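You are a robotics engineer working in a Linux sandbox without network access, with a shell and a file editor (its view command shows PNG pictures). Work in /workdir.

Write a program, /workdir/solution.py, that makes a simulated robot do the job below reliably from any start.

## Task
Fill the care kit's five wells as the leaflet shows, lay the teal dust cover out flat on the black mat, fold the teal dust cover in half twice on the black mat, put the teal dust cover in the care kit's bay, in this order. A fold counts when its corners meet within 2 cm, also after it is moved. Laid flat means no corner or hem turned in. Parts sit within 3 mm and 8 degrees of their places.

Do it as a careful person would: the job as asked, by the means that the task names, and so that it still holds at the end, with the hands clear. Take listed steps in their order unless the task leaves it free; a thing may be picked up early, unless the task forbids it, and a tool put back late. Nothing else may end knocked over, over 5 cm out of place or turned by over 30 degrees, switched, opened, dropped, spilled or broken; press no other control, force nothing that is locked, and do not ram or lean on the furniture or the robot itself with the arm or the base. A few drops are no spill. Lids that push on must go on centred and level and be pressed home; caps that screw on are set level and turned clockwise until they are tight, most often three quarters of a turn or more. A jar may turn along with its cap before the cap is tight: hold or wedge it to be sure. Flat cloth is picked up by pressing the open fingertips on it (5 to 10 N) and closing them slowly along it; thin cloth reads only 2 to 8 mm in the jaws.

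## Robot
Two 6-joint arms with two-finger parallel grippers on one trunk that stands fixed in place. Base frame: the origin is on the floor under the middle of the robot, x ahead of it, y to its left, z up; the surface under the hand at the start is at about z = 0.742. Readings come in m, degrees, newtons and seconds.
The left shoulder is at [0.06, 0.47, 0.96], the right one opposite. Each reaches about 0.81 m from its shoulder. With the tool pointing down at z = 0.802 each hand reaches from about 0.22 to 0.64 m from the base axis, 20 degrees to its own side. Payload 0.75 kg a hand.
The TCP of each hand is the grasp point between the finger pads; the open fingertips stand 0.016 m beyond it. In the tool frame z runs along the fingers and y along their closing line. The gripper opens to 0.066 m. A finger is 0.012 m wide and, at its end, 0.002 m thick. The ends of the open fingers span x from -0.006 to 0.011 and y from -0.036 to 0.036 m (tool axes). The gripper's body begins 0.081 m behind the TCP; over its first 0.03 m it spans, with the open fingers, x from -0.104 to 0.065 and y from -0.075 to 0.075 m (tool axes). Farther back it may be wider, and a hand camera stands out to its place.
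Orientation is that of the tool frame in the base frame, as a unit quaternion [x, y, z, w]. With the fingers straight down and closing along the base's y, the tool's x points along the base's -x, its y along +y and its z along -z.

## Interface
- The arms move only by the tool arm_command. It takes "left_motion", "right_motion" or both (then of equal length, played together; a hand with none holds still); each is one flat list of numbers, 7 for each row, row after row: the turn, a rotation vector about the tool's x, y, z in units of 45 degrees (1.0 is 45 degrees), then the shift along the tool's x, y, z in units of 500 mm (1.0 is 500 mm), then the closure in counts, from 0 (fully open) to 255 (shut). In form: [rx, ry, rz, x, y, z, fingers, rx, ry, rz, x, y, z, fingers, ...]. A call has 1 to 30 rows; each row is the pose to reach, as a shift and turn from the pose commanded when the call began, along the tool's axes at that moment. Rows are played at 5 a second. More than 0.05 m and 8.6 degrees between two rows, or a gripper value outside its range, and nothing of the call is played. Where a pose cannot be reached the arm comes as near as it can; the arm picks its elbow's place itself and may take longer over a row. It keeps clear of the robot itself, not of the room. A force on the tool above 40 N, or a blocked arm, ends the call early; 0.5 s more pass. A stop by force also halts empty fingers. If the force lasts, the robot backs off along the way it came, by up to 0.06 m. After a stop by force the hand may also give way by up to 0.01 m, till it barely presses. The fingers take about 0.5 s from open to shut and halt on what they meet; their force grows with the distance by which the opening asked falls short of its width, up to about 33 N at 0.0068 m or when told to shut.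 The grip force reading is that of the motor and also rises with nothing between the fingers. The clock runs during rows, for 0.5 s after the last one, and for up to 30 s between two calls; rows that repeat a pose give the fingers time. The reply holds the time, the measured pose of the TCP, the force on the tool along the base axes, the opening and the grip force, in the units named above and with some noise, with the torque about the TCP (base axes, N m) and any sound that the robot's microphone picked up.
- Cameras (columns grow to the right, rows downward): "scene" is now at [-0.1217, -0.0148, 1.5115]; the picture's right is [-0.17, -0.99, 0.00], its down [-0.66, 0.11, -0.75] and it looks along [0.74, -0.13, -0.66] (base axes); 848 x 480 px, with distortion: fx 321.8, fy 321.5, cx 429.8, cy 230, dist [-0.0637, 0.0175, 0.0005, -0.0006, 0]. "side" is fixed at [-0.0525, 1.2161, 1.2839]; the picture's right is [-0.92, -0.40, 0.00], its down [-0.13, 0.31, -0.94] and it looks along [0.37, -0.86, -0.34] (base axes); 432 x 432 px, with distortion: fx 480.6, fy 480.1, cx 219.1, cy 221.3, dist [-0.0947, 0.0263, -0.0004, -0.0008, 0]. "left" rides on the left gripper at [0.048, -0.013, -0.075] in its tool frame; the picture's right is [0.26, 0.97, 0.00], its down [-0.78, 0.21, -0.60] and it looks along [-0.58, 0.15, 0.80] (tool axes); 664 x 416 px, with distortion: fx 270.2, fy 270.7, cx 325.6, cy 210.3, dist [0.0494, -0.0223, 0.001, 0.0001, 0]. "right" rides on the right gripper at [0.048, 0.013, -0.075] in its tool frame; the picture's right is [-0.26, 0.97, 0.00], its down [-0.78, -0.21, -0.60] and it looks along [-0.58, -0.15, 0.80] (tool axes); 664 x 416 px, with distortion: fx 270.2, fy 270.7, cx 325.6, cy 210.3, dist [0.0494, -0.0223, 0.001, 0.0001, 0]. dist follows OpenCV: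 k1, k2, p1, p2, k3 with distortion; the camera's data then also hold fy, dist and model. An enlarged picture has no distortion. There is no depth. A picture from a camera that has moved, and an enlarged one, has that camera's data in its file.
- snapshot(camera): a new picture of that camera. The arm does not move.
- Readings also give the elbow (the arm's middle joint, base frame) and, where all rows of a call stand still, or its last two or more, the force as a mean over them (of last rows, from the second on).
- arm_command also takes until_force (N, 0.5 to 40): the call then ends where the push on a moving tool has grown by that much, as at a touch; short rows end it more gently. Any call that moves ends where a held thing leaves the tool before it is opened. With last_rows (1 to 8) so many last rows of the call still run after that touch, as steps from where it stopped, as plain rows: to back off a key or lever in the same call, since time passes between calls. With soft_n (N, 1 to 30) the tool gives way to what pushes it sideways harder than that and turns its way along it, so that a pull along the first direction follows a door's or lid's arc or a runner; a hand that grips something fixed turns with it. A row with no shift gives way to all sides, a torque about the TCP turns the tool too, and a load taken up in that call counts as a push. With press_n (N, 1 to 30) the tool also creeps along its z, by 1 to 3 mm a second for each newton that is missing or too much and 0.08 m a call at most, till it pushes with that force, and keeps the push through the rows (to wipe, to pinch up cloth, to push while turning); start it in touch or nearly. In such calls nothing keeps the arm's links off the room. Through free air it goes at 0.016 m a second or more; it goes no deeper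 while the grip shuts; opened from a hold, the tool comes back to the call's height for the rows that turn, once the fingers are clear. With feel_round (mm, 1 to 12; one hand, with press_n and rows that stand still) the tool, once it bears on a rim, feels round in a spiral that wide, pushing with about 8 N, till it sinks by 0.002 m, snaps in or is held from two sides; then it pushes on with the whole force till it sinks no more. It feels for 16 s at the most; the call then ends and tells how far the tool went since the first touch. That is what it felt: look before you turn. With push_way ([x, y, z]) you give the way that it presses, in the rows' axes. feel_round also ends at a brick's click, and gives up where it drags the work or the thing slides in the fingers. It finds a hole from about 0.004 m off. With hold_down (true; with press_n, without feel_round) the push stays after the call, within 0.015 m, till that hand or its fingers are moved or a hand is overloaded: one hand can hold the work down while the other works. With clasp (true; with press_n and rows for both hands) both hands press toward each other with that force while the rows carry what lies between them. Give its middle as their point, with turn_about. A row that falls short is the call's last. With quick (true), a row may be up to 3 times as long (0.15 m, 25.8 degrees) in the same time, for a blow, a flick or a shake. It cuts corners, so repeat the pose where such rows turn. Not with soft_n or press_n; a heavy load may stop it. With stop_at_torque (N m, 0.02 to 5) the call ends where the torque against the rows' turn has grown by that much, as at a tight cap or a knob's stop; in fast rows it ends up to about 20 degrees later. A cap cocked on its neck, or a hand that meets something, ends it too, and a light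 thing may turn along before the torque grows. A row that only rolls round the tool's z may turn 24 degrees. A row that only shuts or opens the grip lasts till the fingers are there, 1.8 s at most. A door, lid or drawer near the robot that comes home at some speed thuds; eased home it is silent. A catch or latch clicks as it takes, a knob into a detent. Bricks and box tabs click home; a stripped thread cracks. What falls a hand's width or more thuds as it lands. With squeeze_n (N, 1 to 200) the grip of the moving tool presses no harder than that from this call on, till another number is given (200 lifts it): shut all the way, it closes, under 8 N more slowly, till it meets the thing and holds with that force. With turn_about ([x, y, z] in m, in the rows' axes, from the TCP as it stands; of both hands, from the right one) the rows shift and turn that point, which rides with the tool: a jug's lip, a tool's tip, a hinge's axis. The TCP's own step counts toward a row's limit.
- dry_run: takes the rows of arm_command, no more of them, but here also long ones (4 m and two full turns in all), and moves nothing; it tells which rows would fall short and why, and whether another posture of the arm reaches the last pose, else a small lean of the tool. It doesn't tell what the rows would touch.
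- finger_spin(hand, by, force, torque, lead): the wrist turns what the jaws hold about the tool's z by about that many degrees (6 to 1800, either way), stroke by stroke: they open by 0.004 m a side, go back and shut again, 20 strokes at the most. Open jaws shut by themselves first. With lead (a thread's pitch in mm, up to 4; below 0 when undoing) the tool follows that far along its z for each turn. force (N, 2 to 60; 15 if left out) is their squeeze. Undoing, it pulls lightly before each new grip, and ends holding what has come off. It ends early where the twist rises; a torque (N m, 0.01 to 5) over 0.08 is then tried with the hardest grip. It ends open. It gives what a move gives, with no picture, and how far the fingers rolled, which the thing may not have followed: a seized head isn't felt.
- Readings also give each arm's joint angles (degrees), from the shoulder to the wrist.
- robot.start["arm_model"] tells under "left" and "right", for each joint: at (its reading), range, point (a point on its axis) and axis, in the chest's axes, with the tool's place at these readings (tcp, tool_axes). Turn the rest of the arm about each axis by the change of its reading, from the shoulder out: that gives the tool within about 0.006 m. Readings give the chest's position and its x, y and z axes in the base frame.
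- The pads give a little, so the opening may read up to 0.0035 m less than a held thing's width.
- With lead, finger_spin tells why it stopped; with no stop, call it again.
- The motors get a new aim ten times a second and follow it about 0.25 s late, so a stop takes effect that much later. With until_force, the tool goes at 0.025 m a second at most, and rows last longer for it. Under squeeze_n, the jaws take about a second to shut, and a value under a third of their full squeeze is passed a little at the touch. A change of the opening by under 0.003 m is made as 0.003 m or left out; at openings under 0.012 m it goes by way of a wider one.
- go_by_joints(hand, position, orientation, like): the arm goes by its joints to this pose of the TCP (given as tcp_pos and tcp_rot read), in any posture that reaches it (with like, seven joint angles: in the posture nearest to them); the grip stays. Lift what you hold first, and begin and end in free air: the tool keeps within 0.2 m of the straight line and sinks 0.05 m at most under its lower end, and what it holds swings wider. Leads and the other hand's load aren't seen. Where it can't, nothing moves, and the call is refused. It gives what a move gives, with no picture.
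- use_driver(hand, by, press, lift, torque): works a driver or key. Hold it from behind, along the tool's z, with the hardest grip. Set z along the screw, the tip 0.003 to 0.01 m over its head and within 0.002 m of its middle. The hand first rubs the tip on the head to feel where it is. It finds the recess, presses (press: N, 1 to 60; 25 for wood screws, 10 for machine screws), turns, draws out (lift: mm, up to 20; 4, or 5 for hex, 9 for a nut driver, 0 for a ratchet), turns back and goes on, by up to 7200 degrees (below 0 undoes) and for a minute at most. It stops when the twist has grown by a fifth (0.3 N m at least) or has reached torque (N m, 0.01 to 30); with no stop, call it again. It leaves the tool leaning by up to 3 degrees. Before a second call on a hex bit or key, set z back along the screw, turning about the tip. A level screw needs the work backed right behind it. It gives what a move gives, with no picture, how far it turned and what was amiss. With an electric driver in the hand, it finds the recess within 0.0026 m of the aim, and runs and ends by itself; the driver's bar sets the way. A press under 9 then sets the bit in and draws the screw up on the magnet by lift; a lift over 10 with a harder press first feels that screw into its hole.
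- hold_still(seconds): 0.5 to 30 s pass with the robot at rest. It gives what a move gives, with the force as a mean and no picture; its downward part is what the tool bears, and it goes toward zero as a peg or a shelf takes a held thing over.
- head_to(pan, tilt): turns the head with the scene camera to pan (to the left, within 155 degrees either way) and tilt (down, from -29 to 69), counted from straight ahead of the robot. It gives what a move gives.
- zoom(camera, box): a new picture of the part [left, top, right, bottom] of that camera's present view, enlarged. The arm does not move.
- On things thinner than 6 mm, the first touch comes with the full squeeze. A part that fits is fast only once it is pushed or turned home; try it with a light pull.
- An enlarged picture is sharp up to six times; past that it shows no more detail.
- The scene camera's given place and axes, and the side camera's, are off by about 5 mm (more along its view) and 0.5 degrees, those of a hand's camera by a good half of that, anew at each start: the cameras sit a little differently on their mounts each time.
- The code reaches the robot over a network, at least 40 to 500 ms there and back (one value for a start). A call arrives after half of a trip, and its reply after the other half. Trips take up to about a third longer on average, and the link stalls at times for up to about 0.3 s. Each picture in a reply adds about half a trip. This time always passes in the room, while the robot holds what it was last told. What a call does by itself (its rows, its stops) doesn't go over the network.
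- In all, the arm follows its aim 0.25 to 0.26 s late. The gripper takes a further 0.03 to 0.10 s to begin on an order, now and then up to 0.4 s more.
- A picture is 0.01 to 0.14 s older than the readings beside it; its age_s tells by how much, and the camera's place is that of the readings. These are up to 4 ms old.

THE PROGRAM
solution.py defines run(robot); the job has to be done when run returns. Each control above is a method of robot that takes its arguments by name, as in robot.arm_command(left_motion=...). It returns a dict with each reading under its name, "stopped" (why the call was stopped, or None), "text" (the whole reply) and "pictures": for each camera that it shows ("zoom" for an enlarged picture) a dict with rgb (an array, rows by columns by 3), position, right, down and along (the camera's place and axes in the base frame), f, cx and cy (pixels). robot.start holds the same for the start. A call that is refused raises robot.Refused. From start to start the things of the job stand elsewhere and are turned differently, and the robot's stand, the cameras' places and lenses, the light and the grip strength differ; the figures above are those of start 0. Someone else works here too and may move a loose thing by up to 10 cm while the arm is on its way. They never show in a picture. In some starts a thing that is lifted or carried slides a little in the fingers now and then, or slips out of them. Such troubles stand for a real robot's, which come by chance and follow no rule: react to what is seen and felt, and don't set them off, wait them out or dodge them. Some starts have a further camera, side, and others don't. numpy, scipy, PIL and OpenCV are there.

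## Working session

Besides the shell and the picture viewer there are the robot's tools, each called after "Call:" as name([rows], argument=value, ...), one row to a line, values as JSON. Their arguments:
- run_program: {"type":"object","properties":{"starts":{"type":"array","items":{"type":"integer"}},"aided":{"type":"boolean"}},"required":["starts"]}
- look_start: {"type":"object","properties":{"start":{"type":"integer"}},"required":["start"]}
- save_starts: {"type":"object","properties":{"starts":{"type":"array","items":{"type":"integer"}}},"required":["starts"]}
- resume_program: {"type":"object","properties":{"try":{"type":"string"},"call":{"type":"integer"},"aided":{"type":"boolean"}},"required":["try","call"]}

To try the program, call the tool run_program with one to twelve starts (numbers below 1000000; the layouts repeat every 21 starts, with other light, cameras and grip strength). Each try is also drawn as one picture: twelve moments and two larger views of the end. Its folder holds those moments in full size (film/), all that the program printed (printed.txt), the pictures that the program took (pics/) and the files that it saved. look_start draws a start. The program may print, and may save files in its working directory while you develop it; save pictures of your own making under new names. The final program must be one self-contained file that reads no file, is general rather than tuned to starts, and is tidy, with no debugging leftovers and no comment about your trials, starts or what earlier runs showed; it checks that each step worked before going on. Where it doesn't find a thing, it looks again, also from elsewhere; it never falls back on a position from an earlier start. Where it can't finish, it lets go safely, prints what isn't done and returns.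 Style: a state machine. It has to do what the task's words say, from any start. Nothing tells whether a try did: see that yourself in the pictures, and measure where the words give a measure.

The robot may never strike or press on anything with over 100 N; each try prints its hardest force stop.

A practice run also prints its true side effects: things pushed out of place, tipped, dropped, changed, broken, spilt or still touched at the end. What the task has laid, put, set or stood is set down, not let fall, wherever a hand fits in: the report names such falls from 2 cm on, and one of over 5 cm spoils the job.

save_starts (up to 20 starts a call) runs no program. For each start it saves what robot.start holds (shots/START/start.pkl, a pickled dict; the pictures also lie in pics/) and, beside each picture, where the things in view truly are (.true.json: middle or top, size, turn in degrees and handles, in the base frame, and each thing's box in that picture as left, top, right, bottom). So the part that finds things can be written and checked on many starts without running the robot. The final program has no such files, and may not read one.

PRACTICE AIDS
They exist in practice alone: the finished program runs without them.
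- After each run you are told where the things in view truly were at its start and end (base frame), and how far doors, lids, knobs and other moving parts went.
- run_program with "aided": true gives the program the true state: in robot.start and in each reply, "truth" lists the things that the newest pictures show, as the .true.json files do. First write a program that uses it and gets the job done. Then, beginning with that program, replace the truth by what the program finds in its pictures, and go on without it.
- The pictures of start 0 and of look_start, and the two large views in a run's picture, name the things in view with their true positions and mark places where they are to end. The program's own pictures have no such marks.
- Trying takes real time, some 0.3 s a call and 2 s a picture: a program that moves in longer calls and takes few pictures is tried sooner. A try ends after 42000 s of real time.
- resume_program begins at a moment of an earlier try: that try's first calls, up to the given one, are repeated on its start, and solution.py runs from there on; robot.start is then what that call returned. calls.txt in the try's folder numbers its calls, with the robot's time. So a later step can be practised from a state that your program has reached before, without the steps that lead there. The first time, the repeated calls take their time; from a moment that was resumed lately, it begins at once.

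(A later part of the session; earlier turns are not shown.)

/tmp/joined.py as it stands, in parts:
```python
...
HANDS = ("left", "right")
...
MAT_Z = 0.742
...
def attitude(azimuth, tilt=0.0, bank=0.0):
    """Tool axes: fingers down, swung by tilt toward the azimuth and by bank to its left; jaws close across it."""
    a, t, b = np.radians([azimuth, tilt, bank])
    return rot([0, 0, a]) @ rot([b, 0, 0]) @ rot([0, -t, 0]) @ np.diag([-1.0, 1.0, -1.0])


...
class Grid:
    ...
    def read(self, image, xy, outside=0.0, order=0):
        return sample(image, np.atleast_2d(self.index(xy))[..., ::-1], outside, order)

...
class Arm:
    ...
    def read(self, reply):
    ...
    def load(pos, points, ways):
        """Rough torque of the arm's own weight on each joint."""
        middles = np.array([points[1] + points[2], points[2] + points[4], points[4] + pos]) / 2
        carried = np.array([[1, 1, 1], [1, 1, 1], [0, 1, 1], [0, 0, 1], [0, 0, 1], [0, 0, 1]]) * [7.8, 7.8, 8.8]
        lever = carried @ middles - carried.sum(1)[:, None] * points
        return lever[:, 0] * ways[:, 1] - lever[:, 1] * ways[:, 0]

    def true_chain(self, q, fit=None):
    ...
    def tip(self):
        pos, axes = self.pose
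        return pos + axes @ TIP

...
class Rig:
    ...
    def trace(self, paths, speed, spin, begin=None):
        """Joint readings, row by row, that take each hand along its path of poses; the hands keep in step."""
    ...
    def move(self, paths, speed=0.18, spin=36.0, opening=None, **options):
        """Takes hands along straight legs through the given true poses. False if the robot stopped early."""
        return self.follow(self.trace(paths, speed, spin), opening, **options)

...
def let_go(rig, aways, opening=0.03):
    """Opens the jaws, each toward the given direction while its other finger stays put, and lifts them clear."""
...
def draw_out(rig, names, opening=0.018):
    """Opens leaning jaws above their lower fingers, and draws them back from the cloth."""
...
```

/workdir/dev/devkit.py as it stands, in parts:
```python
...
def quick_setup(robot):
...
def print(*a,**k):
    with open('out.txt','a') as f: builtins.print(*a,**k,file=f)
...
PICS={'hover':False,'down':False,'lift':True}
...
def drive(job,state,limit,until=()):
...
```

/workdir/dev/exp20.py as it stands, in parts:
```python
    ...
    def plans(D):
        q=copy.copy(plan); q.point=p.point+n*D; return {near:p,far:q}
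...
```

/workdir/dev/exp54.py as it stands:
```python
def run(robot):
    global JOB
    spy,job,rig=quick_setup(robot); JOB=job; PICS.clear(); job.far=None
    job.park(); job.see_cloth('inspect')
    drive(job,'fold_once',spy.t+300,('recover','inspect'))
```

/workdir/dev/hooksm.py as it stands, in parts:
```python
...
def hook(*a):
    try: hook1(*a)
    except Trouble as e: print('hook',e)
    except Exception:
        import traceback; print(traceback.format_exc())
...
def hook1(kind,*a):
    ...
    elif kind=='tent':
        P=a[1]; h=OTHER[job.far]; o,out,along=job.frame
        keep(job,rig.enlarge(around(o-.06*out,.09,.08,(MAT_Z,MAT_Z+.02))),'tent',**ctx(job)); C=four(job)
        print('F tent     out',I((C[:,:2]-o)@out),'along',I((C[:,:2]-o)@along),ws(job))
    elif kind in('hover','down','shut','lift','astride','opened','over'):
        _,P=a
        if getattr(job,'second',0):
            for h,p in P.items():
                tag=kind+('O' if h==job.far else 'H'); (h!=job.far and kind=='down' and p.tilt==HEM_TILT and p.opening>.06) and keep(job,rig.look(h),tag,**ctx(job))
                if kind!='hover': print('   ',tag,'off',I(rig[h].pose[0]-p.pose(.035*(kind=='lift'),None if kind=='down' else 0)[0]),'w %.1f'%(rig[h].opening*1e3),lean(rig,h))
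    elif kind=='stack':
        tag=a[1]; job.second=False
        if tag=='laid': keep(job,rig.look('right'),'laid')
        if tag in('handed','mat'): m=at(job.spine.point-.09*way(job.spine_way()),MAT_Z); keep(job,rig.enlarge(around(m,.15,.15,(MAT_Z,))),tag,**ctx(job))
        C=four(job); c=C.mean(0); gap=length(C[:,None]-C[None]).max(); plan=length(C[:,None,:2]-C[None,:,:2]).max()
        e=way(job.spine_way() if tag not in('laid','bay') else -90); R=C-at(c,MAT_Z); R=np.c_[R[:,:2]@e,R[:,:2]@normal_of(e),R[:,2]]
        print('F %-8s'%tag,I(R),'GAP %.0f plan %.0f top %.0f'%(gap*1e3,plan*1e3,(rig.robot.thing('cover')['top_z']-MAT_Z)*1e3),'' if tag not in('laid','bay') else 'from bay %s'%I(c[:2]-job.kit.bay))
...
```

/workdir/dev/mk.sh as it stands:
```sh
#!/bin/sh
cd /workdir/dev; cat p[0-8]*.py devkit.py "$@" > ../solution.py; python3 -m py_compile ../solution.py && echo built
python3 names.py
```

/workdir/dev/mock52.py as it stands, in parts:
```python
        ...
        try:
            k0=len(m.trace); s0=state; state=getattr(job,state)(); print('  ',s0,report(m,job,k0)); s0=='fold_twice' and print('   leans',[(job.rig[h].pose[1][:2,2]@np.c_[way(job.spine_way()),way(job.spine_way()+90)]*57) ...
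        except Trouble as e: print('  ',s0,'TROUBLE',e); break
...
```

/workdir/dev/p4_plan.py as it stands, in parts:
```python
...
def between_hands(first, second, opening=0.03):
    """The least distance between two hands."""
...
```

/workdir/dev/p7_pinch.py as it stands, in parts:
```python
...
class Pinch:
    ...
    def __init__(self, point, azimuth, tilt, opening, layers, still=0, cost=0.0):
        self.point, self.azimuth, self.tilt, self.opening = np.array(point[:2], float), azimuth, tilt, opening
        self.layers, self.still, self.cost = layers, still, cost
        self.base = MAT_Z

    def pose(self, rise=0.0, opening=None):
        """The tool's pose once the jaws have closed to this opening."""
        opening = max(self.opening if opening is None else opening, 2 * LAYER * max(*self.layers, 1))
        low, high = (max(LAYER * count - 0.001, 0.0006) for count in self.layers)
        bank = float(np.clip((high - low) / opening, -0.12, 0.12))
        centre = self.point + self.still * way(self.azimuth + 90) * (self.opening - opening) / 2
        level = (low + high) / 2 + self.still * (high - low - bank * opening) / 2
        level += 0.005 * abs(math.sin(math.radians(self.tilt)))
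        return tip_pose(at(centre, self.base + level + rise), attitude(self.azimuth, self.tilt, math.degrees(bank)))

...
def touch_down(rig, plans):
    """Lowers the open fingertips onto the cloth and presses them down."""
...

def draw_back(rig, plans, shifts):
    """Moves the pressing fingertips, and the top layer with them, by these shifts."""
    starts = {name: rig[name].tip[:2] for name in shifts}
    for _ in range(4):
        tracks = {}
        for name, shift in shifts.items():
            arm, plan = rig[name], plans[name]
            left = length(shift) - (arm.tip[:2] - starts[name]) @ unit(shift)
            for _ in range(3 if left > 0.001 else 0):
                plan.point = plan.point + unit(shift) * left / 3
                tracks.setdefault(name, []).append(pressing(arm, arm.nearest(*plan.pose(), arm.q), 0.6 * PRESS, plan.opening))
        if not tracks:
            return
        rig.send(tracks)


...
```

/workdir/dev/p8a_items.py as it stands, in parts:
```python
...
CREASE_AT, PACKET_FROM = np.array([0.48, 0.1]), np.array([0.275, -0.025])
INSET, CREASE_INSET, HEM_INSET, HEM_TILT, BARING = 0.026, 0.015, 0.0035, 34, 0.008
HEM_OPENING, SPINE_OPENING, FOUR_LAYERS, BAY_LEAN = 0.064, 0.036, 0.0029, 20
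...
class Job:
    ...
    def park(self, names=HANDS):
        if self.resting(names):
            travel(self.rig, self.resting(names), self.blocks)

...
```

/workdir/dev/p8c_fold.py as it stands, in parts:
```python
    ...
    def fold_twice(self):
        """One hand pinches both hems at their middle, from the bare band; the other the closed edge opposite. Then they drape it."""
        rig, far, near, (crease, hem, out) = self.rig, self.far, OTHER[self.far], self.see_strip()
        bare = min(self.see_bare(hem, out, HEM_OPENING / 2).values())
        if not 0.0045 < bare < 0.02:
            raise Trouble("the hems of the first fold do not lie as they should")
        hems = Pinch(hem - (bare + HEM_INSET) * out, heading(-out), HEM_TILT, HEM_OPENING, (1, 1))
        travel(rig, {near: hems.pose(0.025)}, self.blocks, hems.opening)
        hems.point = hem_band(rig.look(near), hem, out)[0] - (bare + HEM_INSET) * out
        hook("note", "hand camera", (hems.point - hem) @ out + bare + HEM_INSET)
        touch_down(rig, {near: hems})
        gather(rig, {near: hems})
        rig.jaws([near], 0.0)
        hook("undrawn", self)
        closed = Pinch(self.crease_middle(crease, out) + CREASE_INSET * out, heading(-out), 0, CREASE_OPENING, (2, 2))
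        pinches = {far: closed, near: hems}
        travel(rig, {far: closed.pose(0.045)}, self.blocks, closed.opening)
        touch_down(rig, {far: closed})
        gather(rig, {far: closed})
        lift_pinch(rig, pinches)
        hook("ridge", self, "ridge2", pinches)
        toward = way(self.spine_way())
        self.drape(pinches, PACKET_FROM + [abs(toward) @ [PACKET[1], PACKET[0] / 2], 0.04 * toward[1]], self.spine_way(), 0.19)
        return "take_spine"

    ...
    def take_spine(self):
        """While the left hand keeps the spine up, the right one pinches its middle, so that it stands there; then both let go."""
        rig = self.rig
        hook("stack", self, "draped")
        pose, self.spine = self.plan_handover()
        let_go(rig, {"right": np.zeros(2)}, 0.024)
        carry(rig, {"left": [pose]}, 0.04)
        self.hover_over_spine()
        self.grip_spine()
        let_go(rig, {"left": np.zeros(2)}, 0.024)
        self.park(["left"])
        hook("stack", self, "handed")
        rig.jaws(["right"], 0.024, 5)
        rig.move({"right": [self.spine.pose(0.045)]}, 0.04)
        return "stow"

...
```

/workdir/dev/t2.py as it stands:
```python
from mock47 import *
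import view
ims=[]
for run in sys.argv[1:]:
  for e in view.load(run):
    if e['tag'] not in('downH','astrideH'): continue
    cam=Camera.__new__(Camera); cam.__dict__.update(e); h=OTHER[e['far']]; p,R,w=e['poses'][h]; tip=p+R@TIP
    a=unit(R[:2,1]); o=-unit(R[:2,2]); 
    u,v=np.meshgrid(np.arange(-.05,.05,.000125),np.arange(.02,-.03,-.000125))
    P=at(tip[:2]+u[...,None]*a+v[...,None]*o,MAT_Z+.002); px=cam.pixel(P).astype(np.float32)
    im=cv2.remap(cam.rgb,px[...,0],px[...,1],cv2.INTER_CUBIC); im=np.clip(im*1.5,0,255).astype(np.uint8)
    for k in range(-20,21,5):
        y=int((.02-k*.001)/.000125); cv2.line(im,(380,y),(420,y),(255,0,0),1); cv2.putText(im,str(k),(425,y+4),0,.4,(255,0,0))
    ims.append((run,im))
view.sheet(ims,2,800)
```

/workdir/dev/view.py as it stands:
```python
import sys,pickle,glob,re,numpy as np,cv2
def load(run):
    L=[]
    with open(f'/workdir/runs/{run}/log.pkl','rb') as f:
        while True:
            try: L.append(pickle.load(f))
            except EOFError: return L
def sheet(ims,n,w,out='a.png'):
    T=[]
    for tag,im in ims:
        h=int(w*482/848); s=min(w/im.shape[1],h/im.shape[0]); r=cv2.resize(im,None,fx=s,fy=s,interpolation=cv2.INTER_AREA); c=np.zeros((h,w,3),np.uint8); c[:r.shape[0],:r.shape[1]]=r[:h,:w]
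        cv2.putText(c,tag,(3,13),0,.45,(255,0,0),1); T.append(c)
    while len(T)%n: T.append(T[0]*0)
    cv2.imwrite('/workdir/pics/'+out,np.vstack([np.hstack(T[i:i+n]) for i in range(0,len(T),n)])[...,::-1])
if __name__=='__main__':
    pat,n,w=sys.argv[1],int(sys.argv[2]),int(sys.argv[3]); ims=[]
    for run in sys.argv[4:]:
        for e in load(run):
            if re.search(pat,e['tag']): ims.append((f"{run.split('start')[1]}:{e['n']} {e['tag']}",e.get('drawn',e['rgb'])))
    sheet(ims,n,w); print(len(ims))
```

```bash
cd /workdir/dev; python3 - <<'E'
s=open('mock52.py').read()
s=s.replace("; s0=='fold_twice' and print('   leans'","; len(sys.argv)>3 and s0==sys.argv[3] and print([round(1e3*between_hands(*[job.rig[h].true_chain(r[h])[:2] for h in HANDS],0.)) for r in m.trace[k0::2]],[round(r['right'][4],2) for r in m.trace[k0::4]]); s0=='fold_twice' and print('   leans'")
open('mock52.py','w').write(s)
E
python3 mock52.py "[0]" "" take_spine | grep -A1 take_spine;  python3 mock52.py "[0,4]" "" fold_twice | grep -A1 fold_twice; sed -n 1,66p p4_plan.py | grep -n "BODY_POINTS\|HAND_BOXES" -A3 | head -30; sed -n 99,126p p4_plan.py; grep -n "def park" -A16 p8a_items.py
```

```text
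   take_spine t125 g20 b0 l str 0.580 q5 0.80 ln 35 r str 0.490 q5 0.18 ln 34
[37, 39, 52, 81, 99, 93, 61, 30, 24, 18, 15, 15, 15, 14, 3, 3, 25, 78, 129, 178, 223, 267, 308, 345, 100, 100, 100, 100, 100, 100, 100, 100, 100, 100] [np.float64(0.18), np.float64(0.3), np.float64(0.34), np.float64(0.33), np.float64(0.35), np.float64(0.3), np.float64(0.3), np.float64(0.3), np.float64(0.3), np.float64(0.3), np.float64(0.3), np.float64(0.3), np.float64(0.3), np.float64(0.3), np.float64(0.3), np.float64(0.3), np.float64(0.35)]
   fold_twice t101 g20 b22 l str 0.583 q5 0.82 ln 24 r str 0.581 q5 0.14 ln 34
[75, 76, 201, 328, 100, 100, 100, 100, 100, 100, 100, 100, 100, 100, 100, 100, 100, 100, 100, 100, 100, 100, 100, 100, 100, 100, 100, 100, 100, 100, 100, 100, 100, 100, 100, 100, 100, 100, 100, 100, 326, 282, 238, 187, 138, 82, 49, 30, 28, 28, 28, 26, 26, 26, 26, 26, 26, 26, 26, 26, 27, 27, 27, 28, 29, 26, 24, 22, 29, 29, 29, 30, 30, 29, 30, 30, 30, 30, 30, 29, 30, 29, 29, 30, 30, 31, 34, 37] [np.float64(1.27), np.float64(1.42), np.float64(1.46), np.float64(1.49), np.float64(1.52), np.float64(1.55), np.float64(1.54), np.float64(1.46), np.float64(1.38), np.float64(1.3), np.float64(1.22), np.float64(1.15), np.float64(0.98), np.float64(0.85), np.float64(0.84), np.float64(0.84), np.float64(0.84), np.float64(0.84), np.float64(0.84), np.float64(0.84), np.float64(0.84), np.float64(0.84), np.float64(0.84), np.float64(0.84), np.float64(0.84), np.float64(0.84), np.float64(0.84), np.float64(0.84), np.float64(0.84), np.float64(0.84), np.float64(0.85), np.float64(0.89), np.float64(0.99), np.float64(1.18), np.float64(1.22), np.float64(0.99), np.float64(0.85), np.float64(0.76), np.float64(0.56), np.float64(0.46), np.float64(0.35), np.float64(0.26), np.float64(0.17), np.float64(0.15)]
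--
   fold_twice t101 g24 b8 l str 0.585 q5 0.66 ln 36 r str 0.582 q5 1.05 ln 6
[75, 77, 139, 264, 100, 100, 100, 100, 100, 100, 100, 100, 100, 100, 100, 100, 100, 100, 100, 100, 100, 100, 100, 100, 100, 100, 100, 100, 100, 100, 100, 100, 100, 100, 100, 100, 100, 100, 100, 100, 100, 326, 283, 238, 187, 139, 82, 50, 30, 28, 28, 28, 27, 27, 27, 27, 27, 27, 27, 27, 27, 27, 27, 27, 28, 29, 27, 24, 22, 28, 30, 30, 30, 30, 25, 8, 8, 8, 9, 13, 17, 20, 24, 28, 29, 30, 30, 35] [np.float64(1.05), np.float64(1.25), np.float64(1.32), np.float64(1.38), np.float64(1.45), np.float64(1.51), np.float64(1.55), np.float64(1.55), np.float64(1.55), np.float64(1.55), np.float64(1.55), np.float64(1.55), np.float64(1.55), np.float64(1.55), np.float64(1.55), np.float64(1.55), np.float64(1.55), np.float64(1.55), np.float64(1.55), np.float64(1.54), np.float64(1.54), np.float64(1.53), np.float64(1.52), np.float64(1.51), np.float64(1.23), np.float64(1.17), np.float64(1.14), np.float64(1.14), np.float64(1.14), np.float64(1.14), np.float64(1.14), np.float64(1.18), np.float64(1.28), np.float64(1.42), np.float64(1.58), np.float64(1.65), np.float64(1.54), np.float64(1.51), np.float64(1.42), np.float64(1.25), np.float64(1.19), np.float64(1.14), np.float64(1.13), np.float64(1.16)]
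11:HAND_BOXES = np.array([[[-0.104, -0.075, -0.13], [0.065, 0.075, -0.081]],  # gripper body
12-                       [[0.034, -0.028, -0.09], [0.063, 0.028, -0.06]],  # hand camera
13-                       [[-0.04, -0.04, -0.24], [0.04, 0.04, -0.13]]])  # wrist
14:BODY_POINTS = np.vstack([box_points(*box) for box in HAND_BOXES])
15-
16-
17-def finger_points(opening):
--
57:    body = pose[0] + BODY_POINTS @ pose[1].T
58-    fingers = pose[0] + finger_points(opening) @ pose[1].T
59-    return min(body[:, 2].min() - MAT_Z, least_gap(blocks, np.vstack([body, fingers])))
60-
    best = None
    for floor in floors:
        try:
            rise = rig.trace({name: [lifted(rig[name], rig[name].pose, floor)] for name in goals}, 0.2, 38)
            above = {name: rig[name].posture(*lifted(rig[name], goal, floor)) for name, goal in goals.items()}
            if any(q is None for q in above.values()):
                continue
            descent = rig.trace({name: [goal] for name, goal in goals.items()}, 0.18, 38, above)
        except Trouble:
            continue
        rows = 1 + int(max(np.max(abs(above[name] - rise[name][-1]) / np.radians([4.5, 5, 7, 8, 8, 8])) for name in goals))
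        across = {name: np.linspace(rise[name][-1], above[name], rows + 1) for name in goals}
        gap = 1.0
        for k in range(rows + 1):
            poses = {name: rig[name].true_chain(across[name][k] if name in goals else rig[name].q)[:2] for name in HANDS}
            gap = min([gap, between_hands(*poses.values())] + [hand_gap(poses[name], 0.05, blocks) for name in goals])
            for name in goals if load is not None else ():
                points = poses[name][0] + load @ poses[name][1].T
                gap = min(gap, least_gap(blocks, points), points[:, 2].min() - MAT_Z)
        if best is None or gap > best[0]:
            best = gap, {name: rise[name][:-1] + list(across[name]) + descent[name][1:] for name in goals}
        if gap > 0.018:
            break
    if best is None or best[0] < 0.005:
        raise Trouble("there is no clear way for the hand")
    return best[1]


77:    def park(self, names=HANDS):
78-        if self.resting(names):
79-            travel(self.rig, self.resting(names), self.blocks)
80-
81-    # ------------------------------------------------------------ filling the wells
82-
83-    def on_table(self, point):
84-        x, y = self.mat.local(point)
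85-        return -0.24 < x < 0.42 and abs(y) < 0.7 and all(block.aside(np.asarray(point)) > 0 for block in self.leaflet)
86-
87-    def base_at(self, point):
88-        """The height of what would bear a thing here; None off the table."""
89-        if not self.on_table(point):
90-            return None
91-        if self.kit.block.aside(point) < 0:
92-            return FLOOR_Z if (point[:2] - self.kit.centre) @ self.kit.axes[0] > 0.035 else WELL_Z + 0.002
93-        return MAT_Z if (abs(self.mat.local(point)) < MAT_HALF).all() else TABLE_Z
```

```bash
cd /workdir/dev; python3 - <<'E'
s=open('p8c_fold.py').read()
s=s.replace('''        let_go(rig, {"left": np.zeros(2)}, 0.024)
        self.park(["left"])''','''        draw_out(rig, ["left"], 0.02)
        self.park(["left"])''')
open('p8c_fold.py','w').write(s)
E
python3 mock52.py "[0,1,2,4]" "" | grep take_spine; ./mk.sh hooksm.py exp54.py; for s in 0 1 2 3 5 7 8 9 10 11; do echo $s $(grep -E "STATE fold_once|F flat" ../runs/110_start$s/out.txt | head -2); done
```

```text
   take_spine t125 g20 b15 l str 0.585 q5 0.80 ln 33 r str 0.490 q5 0.18 ln 34
   take_spine t125 g32 b15 l str 0.584 q5 0.84 ln 35 r str 0.496 q5 0.21 ln 34
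   take_spine t133 g30 b21 l str 0.567 q5 0.87 ln 39 r str 0.585 q5 0.69 ln 40
   take_spine t133 g30 b14 l str 0.581 q5 1.01 ln 36 r str 0.575 q5 0.52 ln 40
built
undefined []
0 == STATE fold_once 72 t 195 F flat z [18, 8, 1, 6] sides [310, 310, 433, 422]
1 == STATE fold_once 142 t 375 F flat z [6, 13, 3, 6] sides [305, 311, 436, 429]
2 == STATE fold_once 84 t 236 F flat z [11, 10, 1, 6] sides [303, 316, 433, 421]
3 == STATE fold_once 68 t 180 F flat z [1, 1, 3, 15] sides [313, 281, 437, 427]
5 == STATE fold_once 120 t 311 F flat z [1, 6, 1, 17] sides [308, 312, 437, 405]
7 == STATE fold_once 76 t 206 F flat z [3, 19, 1, 3] sides [303, 310, 437, 422]
8 == STATE fold_once 68 t 191 F flat z [6, 6, 1, 1] sides [312, 291, 438, 415]
9
10 == STATE fold_once 143 t 369 F flat z [1, 1, 4, 14] sides [313, 305, 437, 431]
11 == STATE fold_once 85 t 228 F flat z [2, 13, 8, 4] sides [306, 294, 426, 433]
grep: ../runs/110_start9/out.txt: No such file or directory
```

Call:
resume_program(try="086_start4", call=61, aided=true)

```text
start 4: the program ran to its end; ended at 374 s after 80 calls; force stops 0; side effects: kit taps on the floor; kit cover is still touched; picture: runs/117_start4/film.png
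truly, at the start (base frame, m): small grease tub middle [0.618, 0.352, 0.764], turned -72.0 degrees; oil dropper bottle middle [0.356, 0.219, 0.789], turned 28.0 degrees; spare tap tube middle [0.398, 0.281, 0.784], turned -112.0 degrees; push grease gun middle [0.501, 0.252, 0.789], turned -107.0 degrees; fuse vial middle [0.628, 0.201, 0.768], turned 5.0 degrees; teal dust cover middle [0.516, -0.122, 0.766], its own corners [[0.553, -0.078, 0.743], [0.619, -0.152, 0.745], [0.474, -0.091, 0.777], [0.375, -0.097, 0.743]], 18% lying open; black mat top [0.48, -0.08, 0.742], turned -90.0 degrees; care kit's bay top [0.515, -0.475, 0.744], turned -90.0 degrees
truly, at the end (base frame, m): small grease tub middle [0.62, 0.398, 0.764], turned -79.0 degrees; oil dropper bottle middle [0.356, 0.434, 0.757], turned -2.0 degrees; push grease gun middle [0.4, 0.461, 0.754], turned 166.0 degrees; fuse vial middle [0.634, 0.243, 0.748], turned -9.0 degrees; teal dust cover middle [0.388, -0.036, 0.75], its own corners [[0.246, -0.004, 0.744], [0.356, 0.103, 0.746], [0.315, 0.074, 0.745], [0.267, 0.003, 0.757]], 32% lying open; black mat top [0.48, -0.08, 0.742], turned -90.0 degrees; care kit's bay top [0.515, -0.475, 0.744], turned -90.0 degrees; care kit leaflet middle [0.805, -0.076, 0.873], turned -93.0 degrees; care kit case middle [0.482, -0.475, 0.757], turned -90.0 degrees
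```

```bash
cd /workdir; grep -vE "PINCH|^SEE|rect|stopped" runs/117_start4/out.txt | cut -c1-200 | tail -50; cd dev; python3 view.py 'bared|downH|undrawn|ridge2|hanging2|spine|handed|^mat' 4 480 117_start4
```

```text
resumed from (np.float64(0.0), '/workdir/runs/105_start4/ckpt_66.pkl')
== STATE fold_once 67 t 175
F flat z [1, 11, 3, 1] sides [313, 309, 437, 433]
F ridge    ridge-wise [222, 219, -217, -215] cross [-138, 133, -136, 135] z [1, 9, 3, 1] [2.2, 1.9]
F laid     ridge-wise [222, 221, -215, -215] cross [-143, -141, -143, -140] z [4, 2, 8, 2] [2.2, 1.9]
== STATE bare_hem 82 t 220
F strip    out [-8, -9, -5, -8] along [221, 219, -216, -216] z [4, 2, 9, 3] width 156 skew 2 [ 0.484 -0.101]
F bared    out [-8, -9, -5, -8] along [221, 219, -216, -216] bare [0, 0]
    downH off [-1, 2, -2] w 29.4 bank 0.41 tilt -9.48
    downO off [0, 0, -1] w 29.4 bank -0.24 tilt 0.31
F bared    out [-9, -9, -10, -8] along [214, 219, -212, -216] bare [7, 10]
F bared    out [-10, -9, -11, -8] along [214, 219, -212, -216] bare [8, 10]
== STATE fold_twice 99 t 254
F strip    out [-8, -7, -13, -10] along [215, 221, -211, -215] z [4, 2, 8, 5] width 160 skew -1 [ 0.489 -0.102]
F bared    out [-8, -7, -13, -10] along [215, 221, -211, -215] bare [9, 10]
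   hand camera 0.0004999999999999887
    downH off [-2, 2, 0] w 62.4 bank -0.06 tilt -33.70
    shutH off [0, 2, 0] w 3.5 bank 0.54 tilt -33.81
F undrawn  out [17, 17, -6, -3] along [187, 191, -205, -206]
   ends [-0.2068  0.2133]
    downO off [-2, -1, -1] w 50.0 bank -0.52 tilt 0.39
    shutO off [-2, 2, -1] w 6.7 bank 0.18 tilt 0.22
    liftO off [1, 0, 3] w 2.2 bank 0.50 tilt -0.21
    liftH off [1, -1, 2] w 2.7 bank -0.42 tilt -34.15
F ridge2   ridge-wise [30, 29, -2, 2] cross [176, 188, -201, -203] z [2, 2, 8, 6] [2.2, 2.7]
F half2    ridge-wise [23, 17, -14, -10] cross [145, 162, -171, -174] z [3, 2, 8, 6] [2.2, 2.7]
F hanging2 ridge-wise [16, -90, -23, -99] cross [-6, 23, -19, -27] z [60, -11, 28, -4] [2.2, 2.7]
F laid2    ridge-wise [20, -114, -20, -103] cross [-181, -258, -215, -242] z [3, 3, 3, 15] [2.2, 2.7]
== STATE take_spine 124 t 320
F draped   [[44, 74, 3], [-34, -59, 3], [10, 34, 3], [-19, -48, 15]] GAP 154 plan 154 top 34 
   handover 0 74.6231624762776 40
F spine    w 5.1 tip [-1, 1, 9]
F handed   [[43, 72, 4], [-36, -59, 2], [11, 34, 3], [-18, -48, 15]] GAP 153 plan 153 top 37 
== STATE stow 141 t 365
F mat      [[43, 72, 4], [-36, -59, 2], [11, 34, 3], [-18, -47, 15]] GAP 153 plan 153 top 37 
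F spine    w 1.9 tip [1, 0, 10]
TROUBLE the fingers do not get hold of the whole packet
== END recover 146 373.4
12
```

View /workdir/pics/a.png

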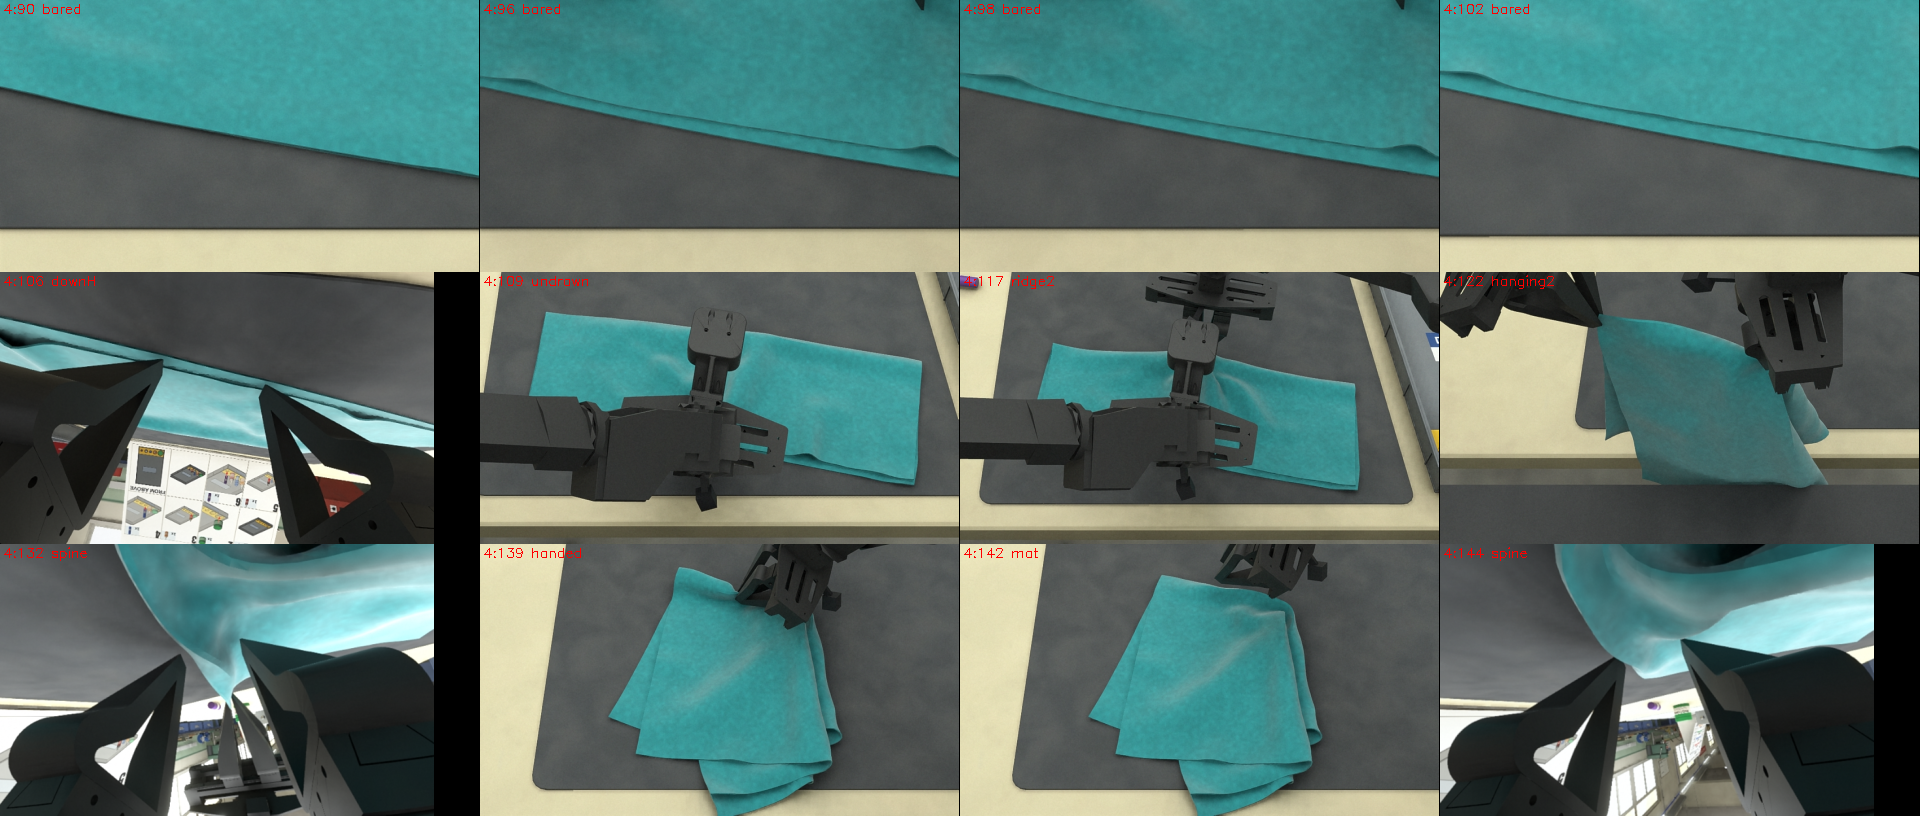

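```bash
cd /workdir/dev; sed -i "s/if e\['tag'\] not in('downH','astrideH'): continue/if e['tag'] not in('downH',): continue/" t2.py; python3 t2.py 114_start4 115_start4 116_start4 117_start4; python3 - <<'E'
import pickle,numpy as np
np.set_printoptions(precision=2,suppress=True,linewidth=200)
for run,lo,hi in(('115',92,103),('116',92,104),('117',103,109)):
    f=open(f'/workdir/runs/{run}_start4/joints.pkl','rb')
    while 1:
        try: d=pickle.load(f)
        except EOFError: break
        if lo<=d['n']<=hi and 'left' in d['moved']: a=d['left']; print(run,d['n'],d['ok'],'aim-q',np.degrees(a[0]-a[1]),'F',a[2],'T',a[3])
E
```

```text
115 92 True aim-q [ 0.17  0.08 -0.83 -0.27  0.32 -0.16] F [ 1.2 -6.1  4.3] T [0.28 0.08 0.17]
115 93 True aim-q [0.02 0.51 0.13 0.28 0.21 0.18] F [ 1.2 -6.   9.3] T [-0.03  0.07  0.07]
115 101 True aim-q [ 0.01  0.04  0.02  0.19 -0.1   0.47] F [-3.1 15.2  9.1] T [ 0.03 -0.19 -0.06]
115 102 True aim-q [ 0.01  0.04  0.04  0.2  -0.09  0.47] F [-4.6 13.6  9.1] T [-0.07 -0.2  -0.11]
116 92 True aim-q [ 0.23 -0.16 -0.42 -0.47  0.05  0.33] F [ 1.3 -5.9  4.6] T [0.32 0.09 0.19]
116 93 True aim-q [ 0.01  0.33  0.39  0.63  0.04 -0.37] F [  3.  -12.9   8.9] T [0.22 0.1  0.22]
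116 101 False aim-q [ 0.   -1.66 -0.35  0.    0.    0.  ] F [-0.6  3.   0.9] T [-0.03  0.05  0.01]
116 102 True aim-q [ 0.03 -0.12  0.08  0.93  0.06 -0.37] F [ 2.2 -9.8  9. ] T [0.21 0.03 0.19]
116 103 True aim-q [-0.   -0.12  0.06  1.02  0.05 -0.37] F [ 3.3 -8.1 10.4] T [0.25 0.06 0.26]
117 103 True aim-q [-0.18  0.21 -0.47 -0.46 -0.38 -0.06] F [ 1.  -4.6  3.9] T [0.21 0.09 0.22]
117 105 True aim-q [-0.05  0.7  -0.2   0.22  0.17 -0.22] F [-0.2 -3.9 11.6] T [ 0.31 -0.01  0.26]
117 107 True aim-q [ 0.06  0.07  0.    0.09 -0.31  0.48] F [-2.1  4.6  9.8] T [ 0.06 -0.08 -0.03]
117 108 True aim-q [ 0.06  0.07  0.    0.09 -0.31  0.48] F [-3.   4.   8.7] T [ 0.07 -0.11 -0.05]
```

View /workdir/pics/a.png

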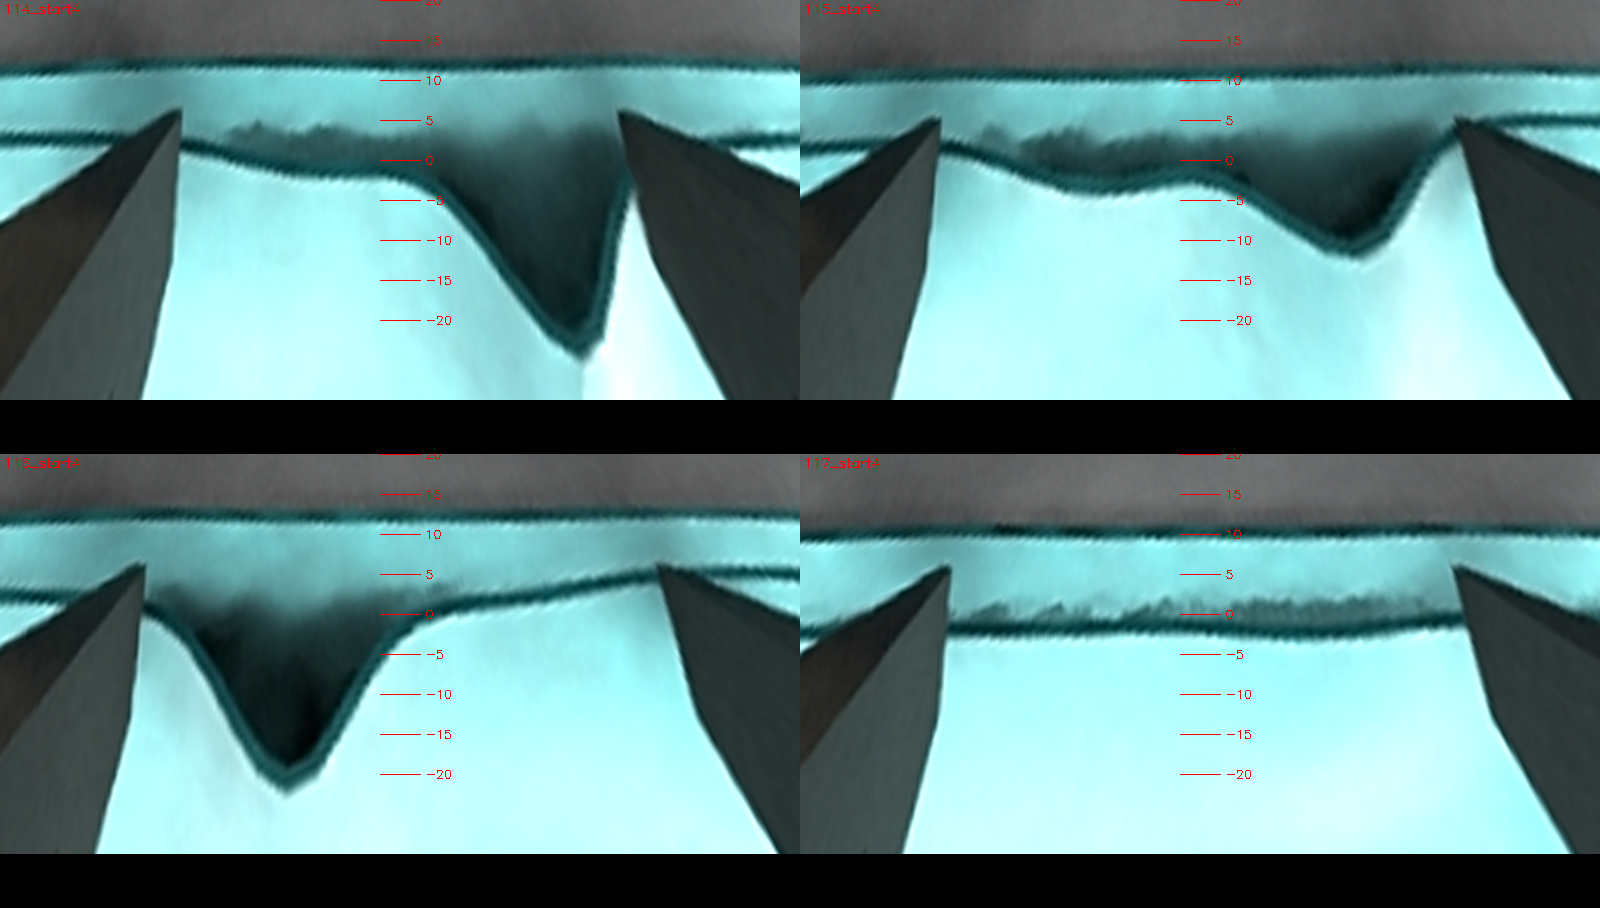

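```bash
cd /workdir/dev
python3 - <<'E'
s=open('p7_pinch.py').read()
s=s.replace("        self.base = MAT_Z\n","        self.bank = 0.0\n").replace("self.base + level + rise), attitude(self.azimuth, self.tilt, math.degrees(bank)))","MAT_Z + level + rise), attitude(self.azimuth, self.tilt, math.degrees(bank) + self.bank))")
s=s.replace('''def draw_back(''','''def level_off(rig, plans):
    """Touches the cloth with one finger and then the other, and banks each hand so that both will bear on it alike."""
    heights = {name: [] for name in plans}
    for bank in (2.5, -2.5):
        for plan in plans.values():
            plan.bank = bank
        rig.move({name: [plan.pose(0.006)] for name, plan in plans.items()}, 0.05)
        touch_down(rig, plans)
        for name in plans:
            heights[name].append(rig[name].tip[2] - np.sign(bank) * rig[name].pose[1][2, 1] * rig[name].opening / 2)
    for name, plan in plans.items():
        plan.bank = float(np.clip(math.degrees((heights[name][1] - heights[name][0]) / plan.opening), -2, 2))
        hook("note", "level", name, round(plan.bank, 2), (np.array(heights[name]) - MAT_Z) * 1e3)
    rig.move({name: [plan.pose(0.006)] for name, plan in plans.items()}, 0.05)


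def draw_back(''')
open('p7_pinch.py','w').write(s)
s=open('p8c_fold.py').read()
s=s.replace('''        touch_down(rig, {near: hems})
''','''        level_off(rig, {near: hems})
        touch_down(rig, {near: hems})
''').replace('''        touch_down(rig, {far: closed})
''','''        level_off(rig, {far: closed})
        touch_down(rig, {far: closed})
''')
open('p8c_fold.py','w').write(s)
s=open('p8a_items.py').read()
s=s.replace("0.026, 0.015, 0.0035, 34, 0.008","0.026, 0.015, 0.0045, 34, 0.0075")
open('p8a_items.py','w').write(s)
s=open('hooksm.py').read()
s=s.replace("(h!=job.far and kind=='down' and p.tilt==HEM_TILT and p.opening>.06)","(h!=job.far and kind in('down','shut') and p.opening>.06 and abs(p.bank)<2.4)")
open('hooksm.py','w').write(s)
open('exp55.py','w').write('''def run(robot):
    global JOB
    spy,job,rig=quick_setup(robot); JOB=job; PICS.clear()
    drive(job,job.kw['state'],spy.t+300,('recover','inspect'))
''')
E
grep -n "\.base\b" p*.py | head; ./mk.sh hooksm.py exp55.py; awk '$0~/25[2-6]\./' ../runs/117_start4/calls.txt | head
```

```text
built
undefined []
94 253.9 s arm_command
```

Call:
resume_program(try="117_start4", call=94, aided=true)

```text
start 4: the program ran to its end; ended at 386 s after 59 calls; force stops 0; side effects: kit taps on the floor; picture: runs/118_start4/film.png
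truly, at the start (base frame, m): small grease tub middle [0.618, 0.352, 0.764], turned -72.0 degrees; oil dropper bottle middle [0.356, 0.219, 0.789], turned 28.0 degrees; spare tap tube middle [0.398, 0.281, 0.784], turned -112.0 degrees; push grease gun middle [0.501, 0.252, 0.789], turned -107.0 degrees; fuse vial middle [0.628, 0.201, 0.768], turned 5.0 degrees; teal dust cover middle [0.516, -0.122, 0.766], its own corners [[0.553, -0.078, 0.743], [0.619, -0.152, 0.745], [0.474, -0.091, 0.777], [0.375, -0.097, 0.743]], 18% lying open; black mat top [0.48, -0.08, 0.742], turned -90.0 degrees; care kit's bay top [0.515, -0.475, 0.744], turned -90.0 degrees
truly, at the end (base frame, m): small grease tub middle [0.62, 0.398, 0.764], turned -79.0 degrees; oil dropper bottle middle [0.356, 0.434, 0.757], turned -2.0 degrees; push grease gun middle [0.4, 0.461, 0.754], turned 166.0 degrees; fuse vial middle [0.634, 0.243, 0.748], turned -9.0 degrees; teal dust cover middle [0.434, -0.006, 0.747], its own corners [[0.357, 0.105, 0.746], [0.362, 0.092, 0.743], [0.356, 0.087, 0.753], [0.36, 0.092, 0.748]], 26% lying open; black mat top [0.48, -0.08, 0.742], turned -90.0 degrees; care kit's bay top [0.515, -0.475, 0.744], turned -90.0 degrees; care kit leaflet middle [0.805, -0.076, 0.873], turned -93.0 degrees; care kit case middle [0.482, -0.475, 0.757], turned -90.0 degrees
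```

```bash
cd /workdir; grep -vE "PINCH|^SEE|rect|stopped" runs/118_start4/out.txt | cut -c1-200 | tail -50; cd dev; python3 view.py 'downH|shutH|undrawn|ridge2|hanging2|spine|handed|^mat|laid|bay' 4 480 118_start4
```

```text
resumed from (np.float64(0.0006000000000000137), '/workdir/runs/117_start4/ckpt_99.pkl')
== STATE fold_twice 99 t 254
F strip    out [-8, -7, -13, -10] along [215, 221, -211, -215] z [4, 2, 8, 5] width 160 skew -1 [ 0.489 -0.102]
F bared    out [-8, -7, -13, -10] along [215, 221, -211, -215] bare [9, 10]
   hand camera 0.0005000000000000586
    downH off [-2, 0, 1] w 62.4 bank 2.27 tilt -33.71
    downH off [0, 0, 1] w 62.4 bank -2.14 tilt -34.01
   level left 0.08 [3.8254 3.9119]
    downH off [-1, -2, 0] w 62.4 bank -0.05 tilt -33.92
    shutH off [0, -1, 0] w 5.9 bank 0.13 tilt -34.39
F undrawn  out [25, 23, 9, 11] along [179, 183, -188, -187]
   ends [-0.2045  0.205 ]
    downO off [-1, 0, 0] w 50.0 bank 2.22 tilt 0.10
    downO off [-1, 0, 0] w 50.2 bank -2.59 tilt -0.15
   level right -0.51 [2.0063 1.561 ]
    downO off [0, 0, -1] w 50.2 bank -0.59 tilt 0.22
    shutO off [-2, 2, -1] w 6.5 bank -0.39 tilt 0.08
    liftO off [-1, 1, -1] w 4.3 bank -0.61 tilt 0.12
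    liftH off [1, 3, -3] w 5.7 bank 0.65 tilt -33.56
F ridge2   ridge-wise [37, 37, 13, 16] cross [172, 178, -180, -182] z [3, 2, 7, 5] [4.3, 5.7]
F half2    ridge-wise [26, 26, 15, 20] cross [144, 152, -135, -136] z [3, 2, 8, 5] [1.9, 5.7]
F hanging2 ridge-wise [12, 23, 6, 12] cross [1, -20, -20, -19] z [58, 56, 57, 58] [1.9, 3.8]
F laid2    ridge-wise [16, 28, 12, 18] cross [-171, -179, -184, -181] z [1, 2, 11, 7] [2.2, 3.8]
== STATE take_spine 135 t 334
F draped   [[8, -2, 1], [0, 9, 2], [-6, -7, 11], [-2, -1, 7]] GAP 19 plan 17 top 32 
   handover 0 74.73579355498109 40
F spine    w 4.1 tip [1, 2, 13]
F handed   [[4, -1, 1], [-4, 10, 4], [-1, -7, 11], [2, -2, 7]] GAP 19 plan 18 top 42 
== STATE stow 152 t 377
F mat      [[4, -1, 1], [-4, 10, 4], [-1, -7, 12], [2, -2, 7]] GAP 20 plan 18 top 34 
F spine    w 0.0 tip [1, 0, 11]
TROUBLE the fingers do not get hold of the whole packet
== END recover 158 385.9
9
```

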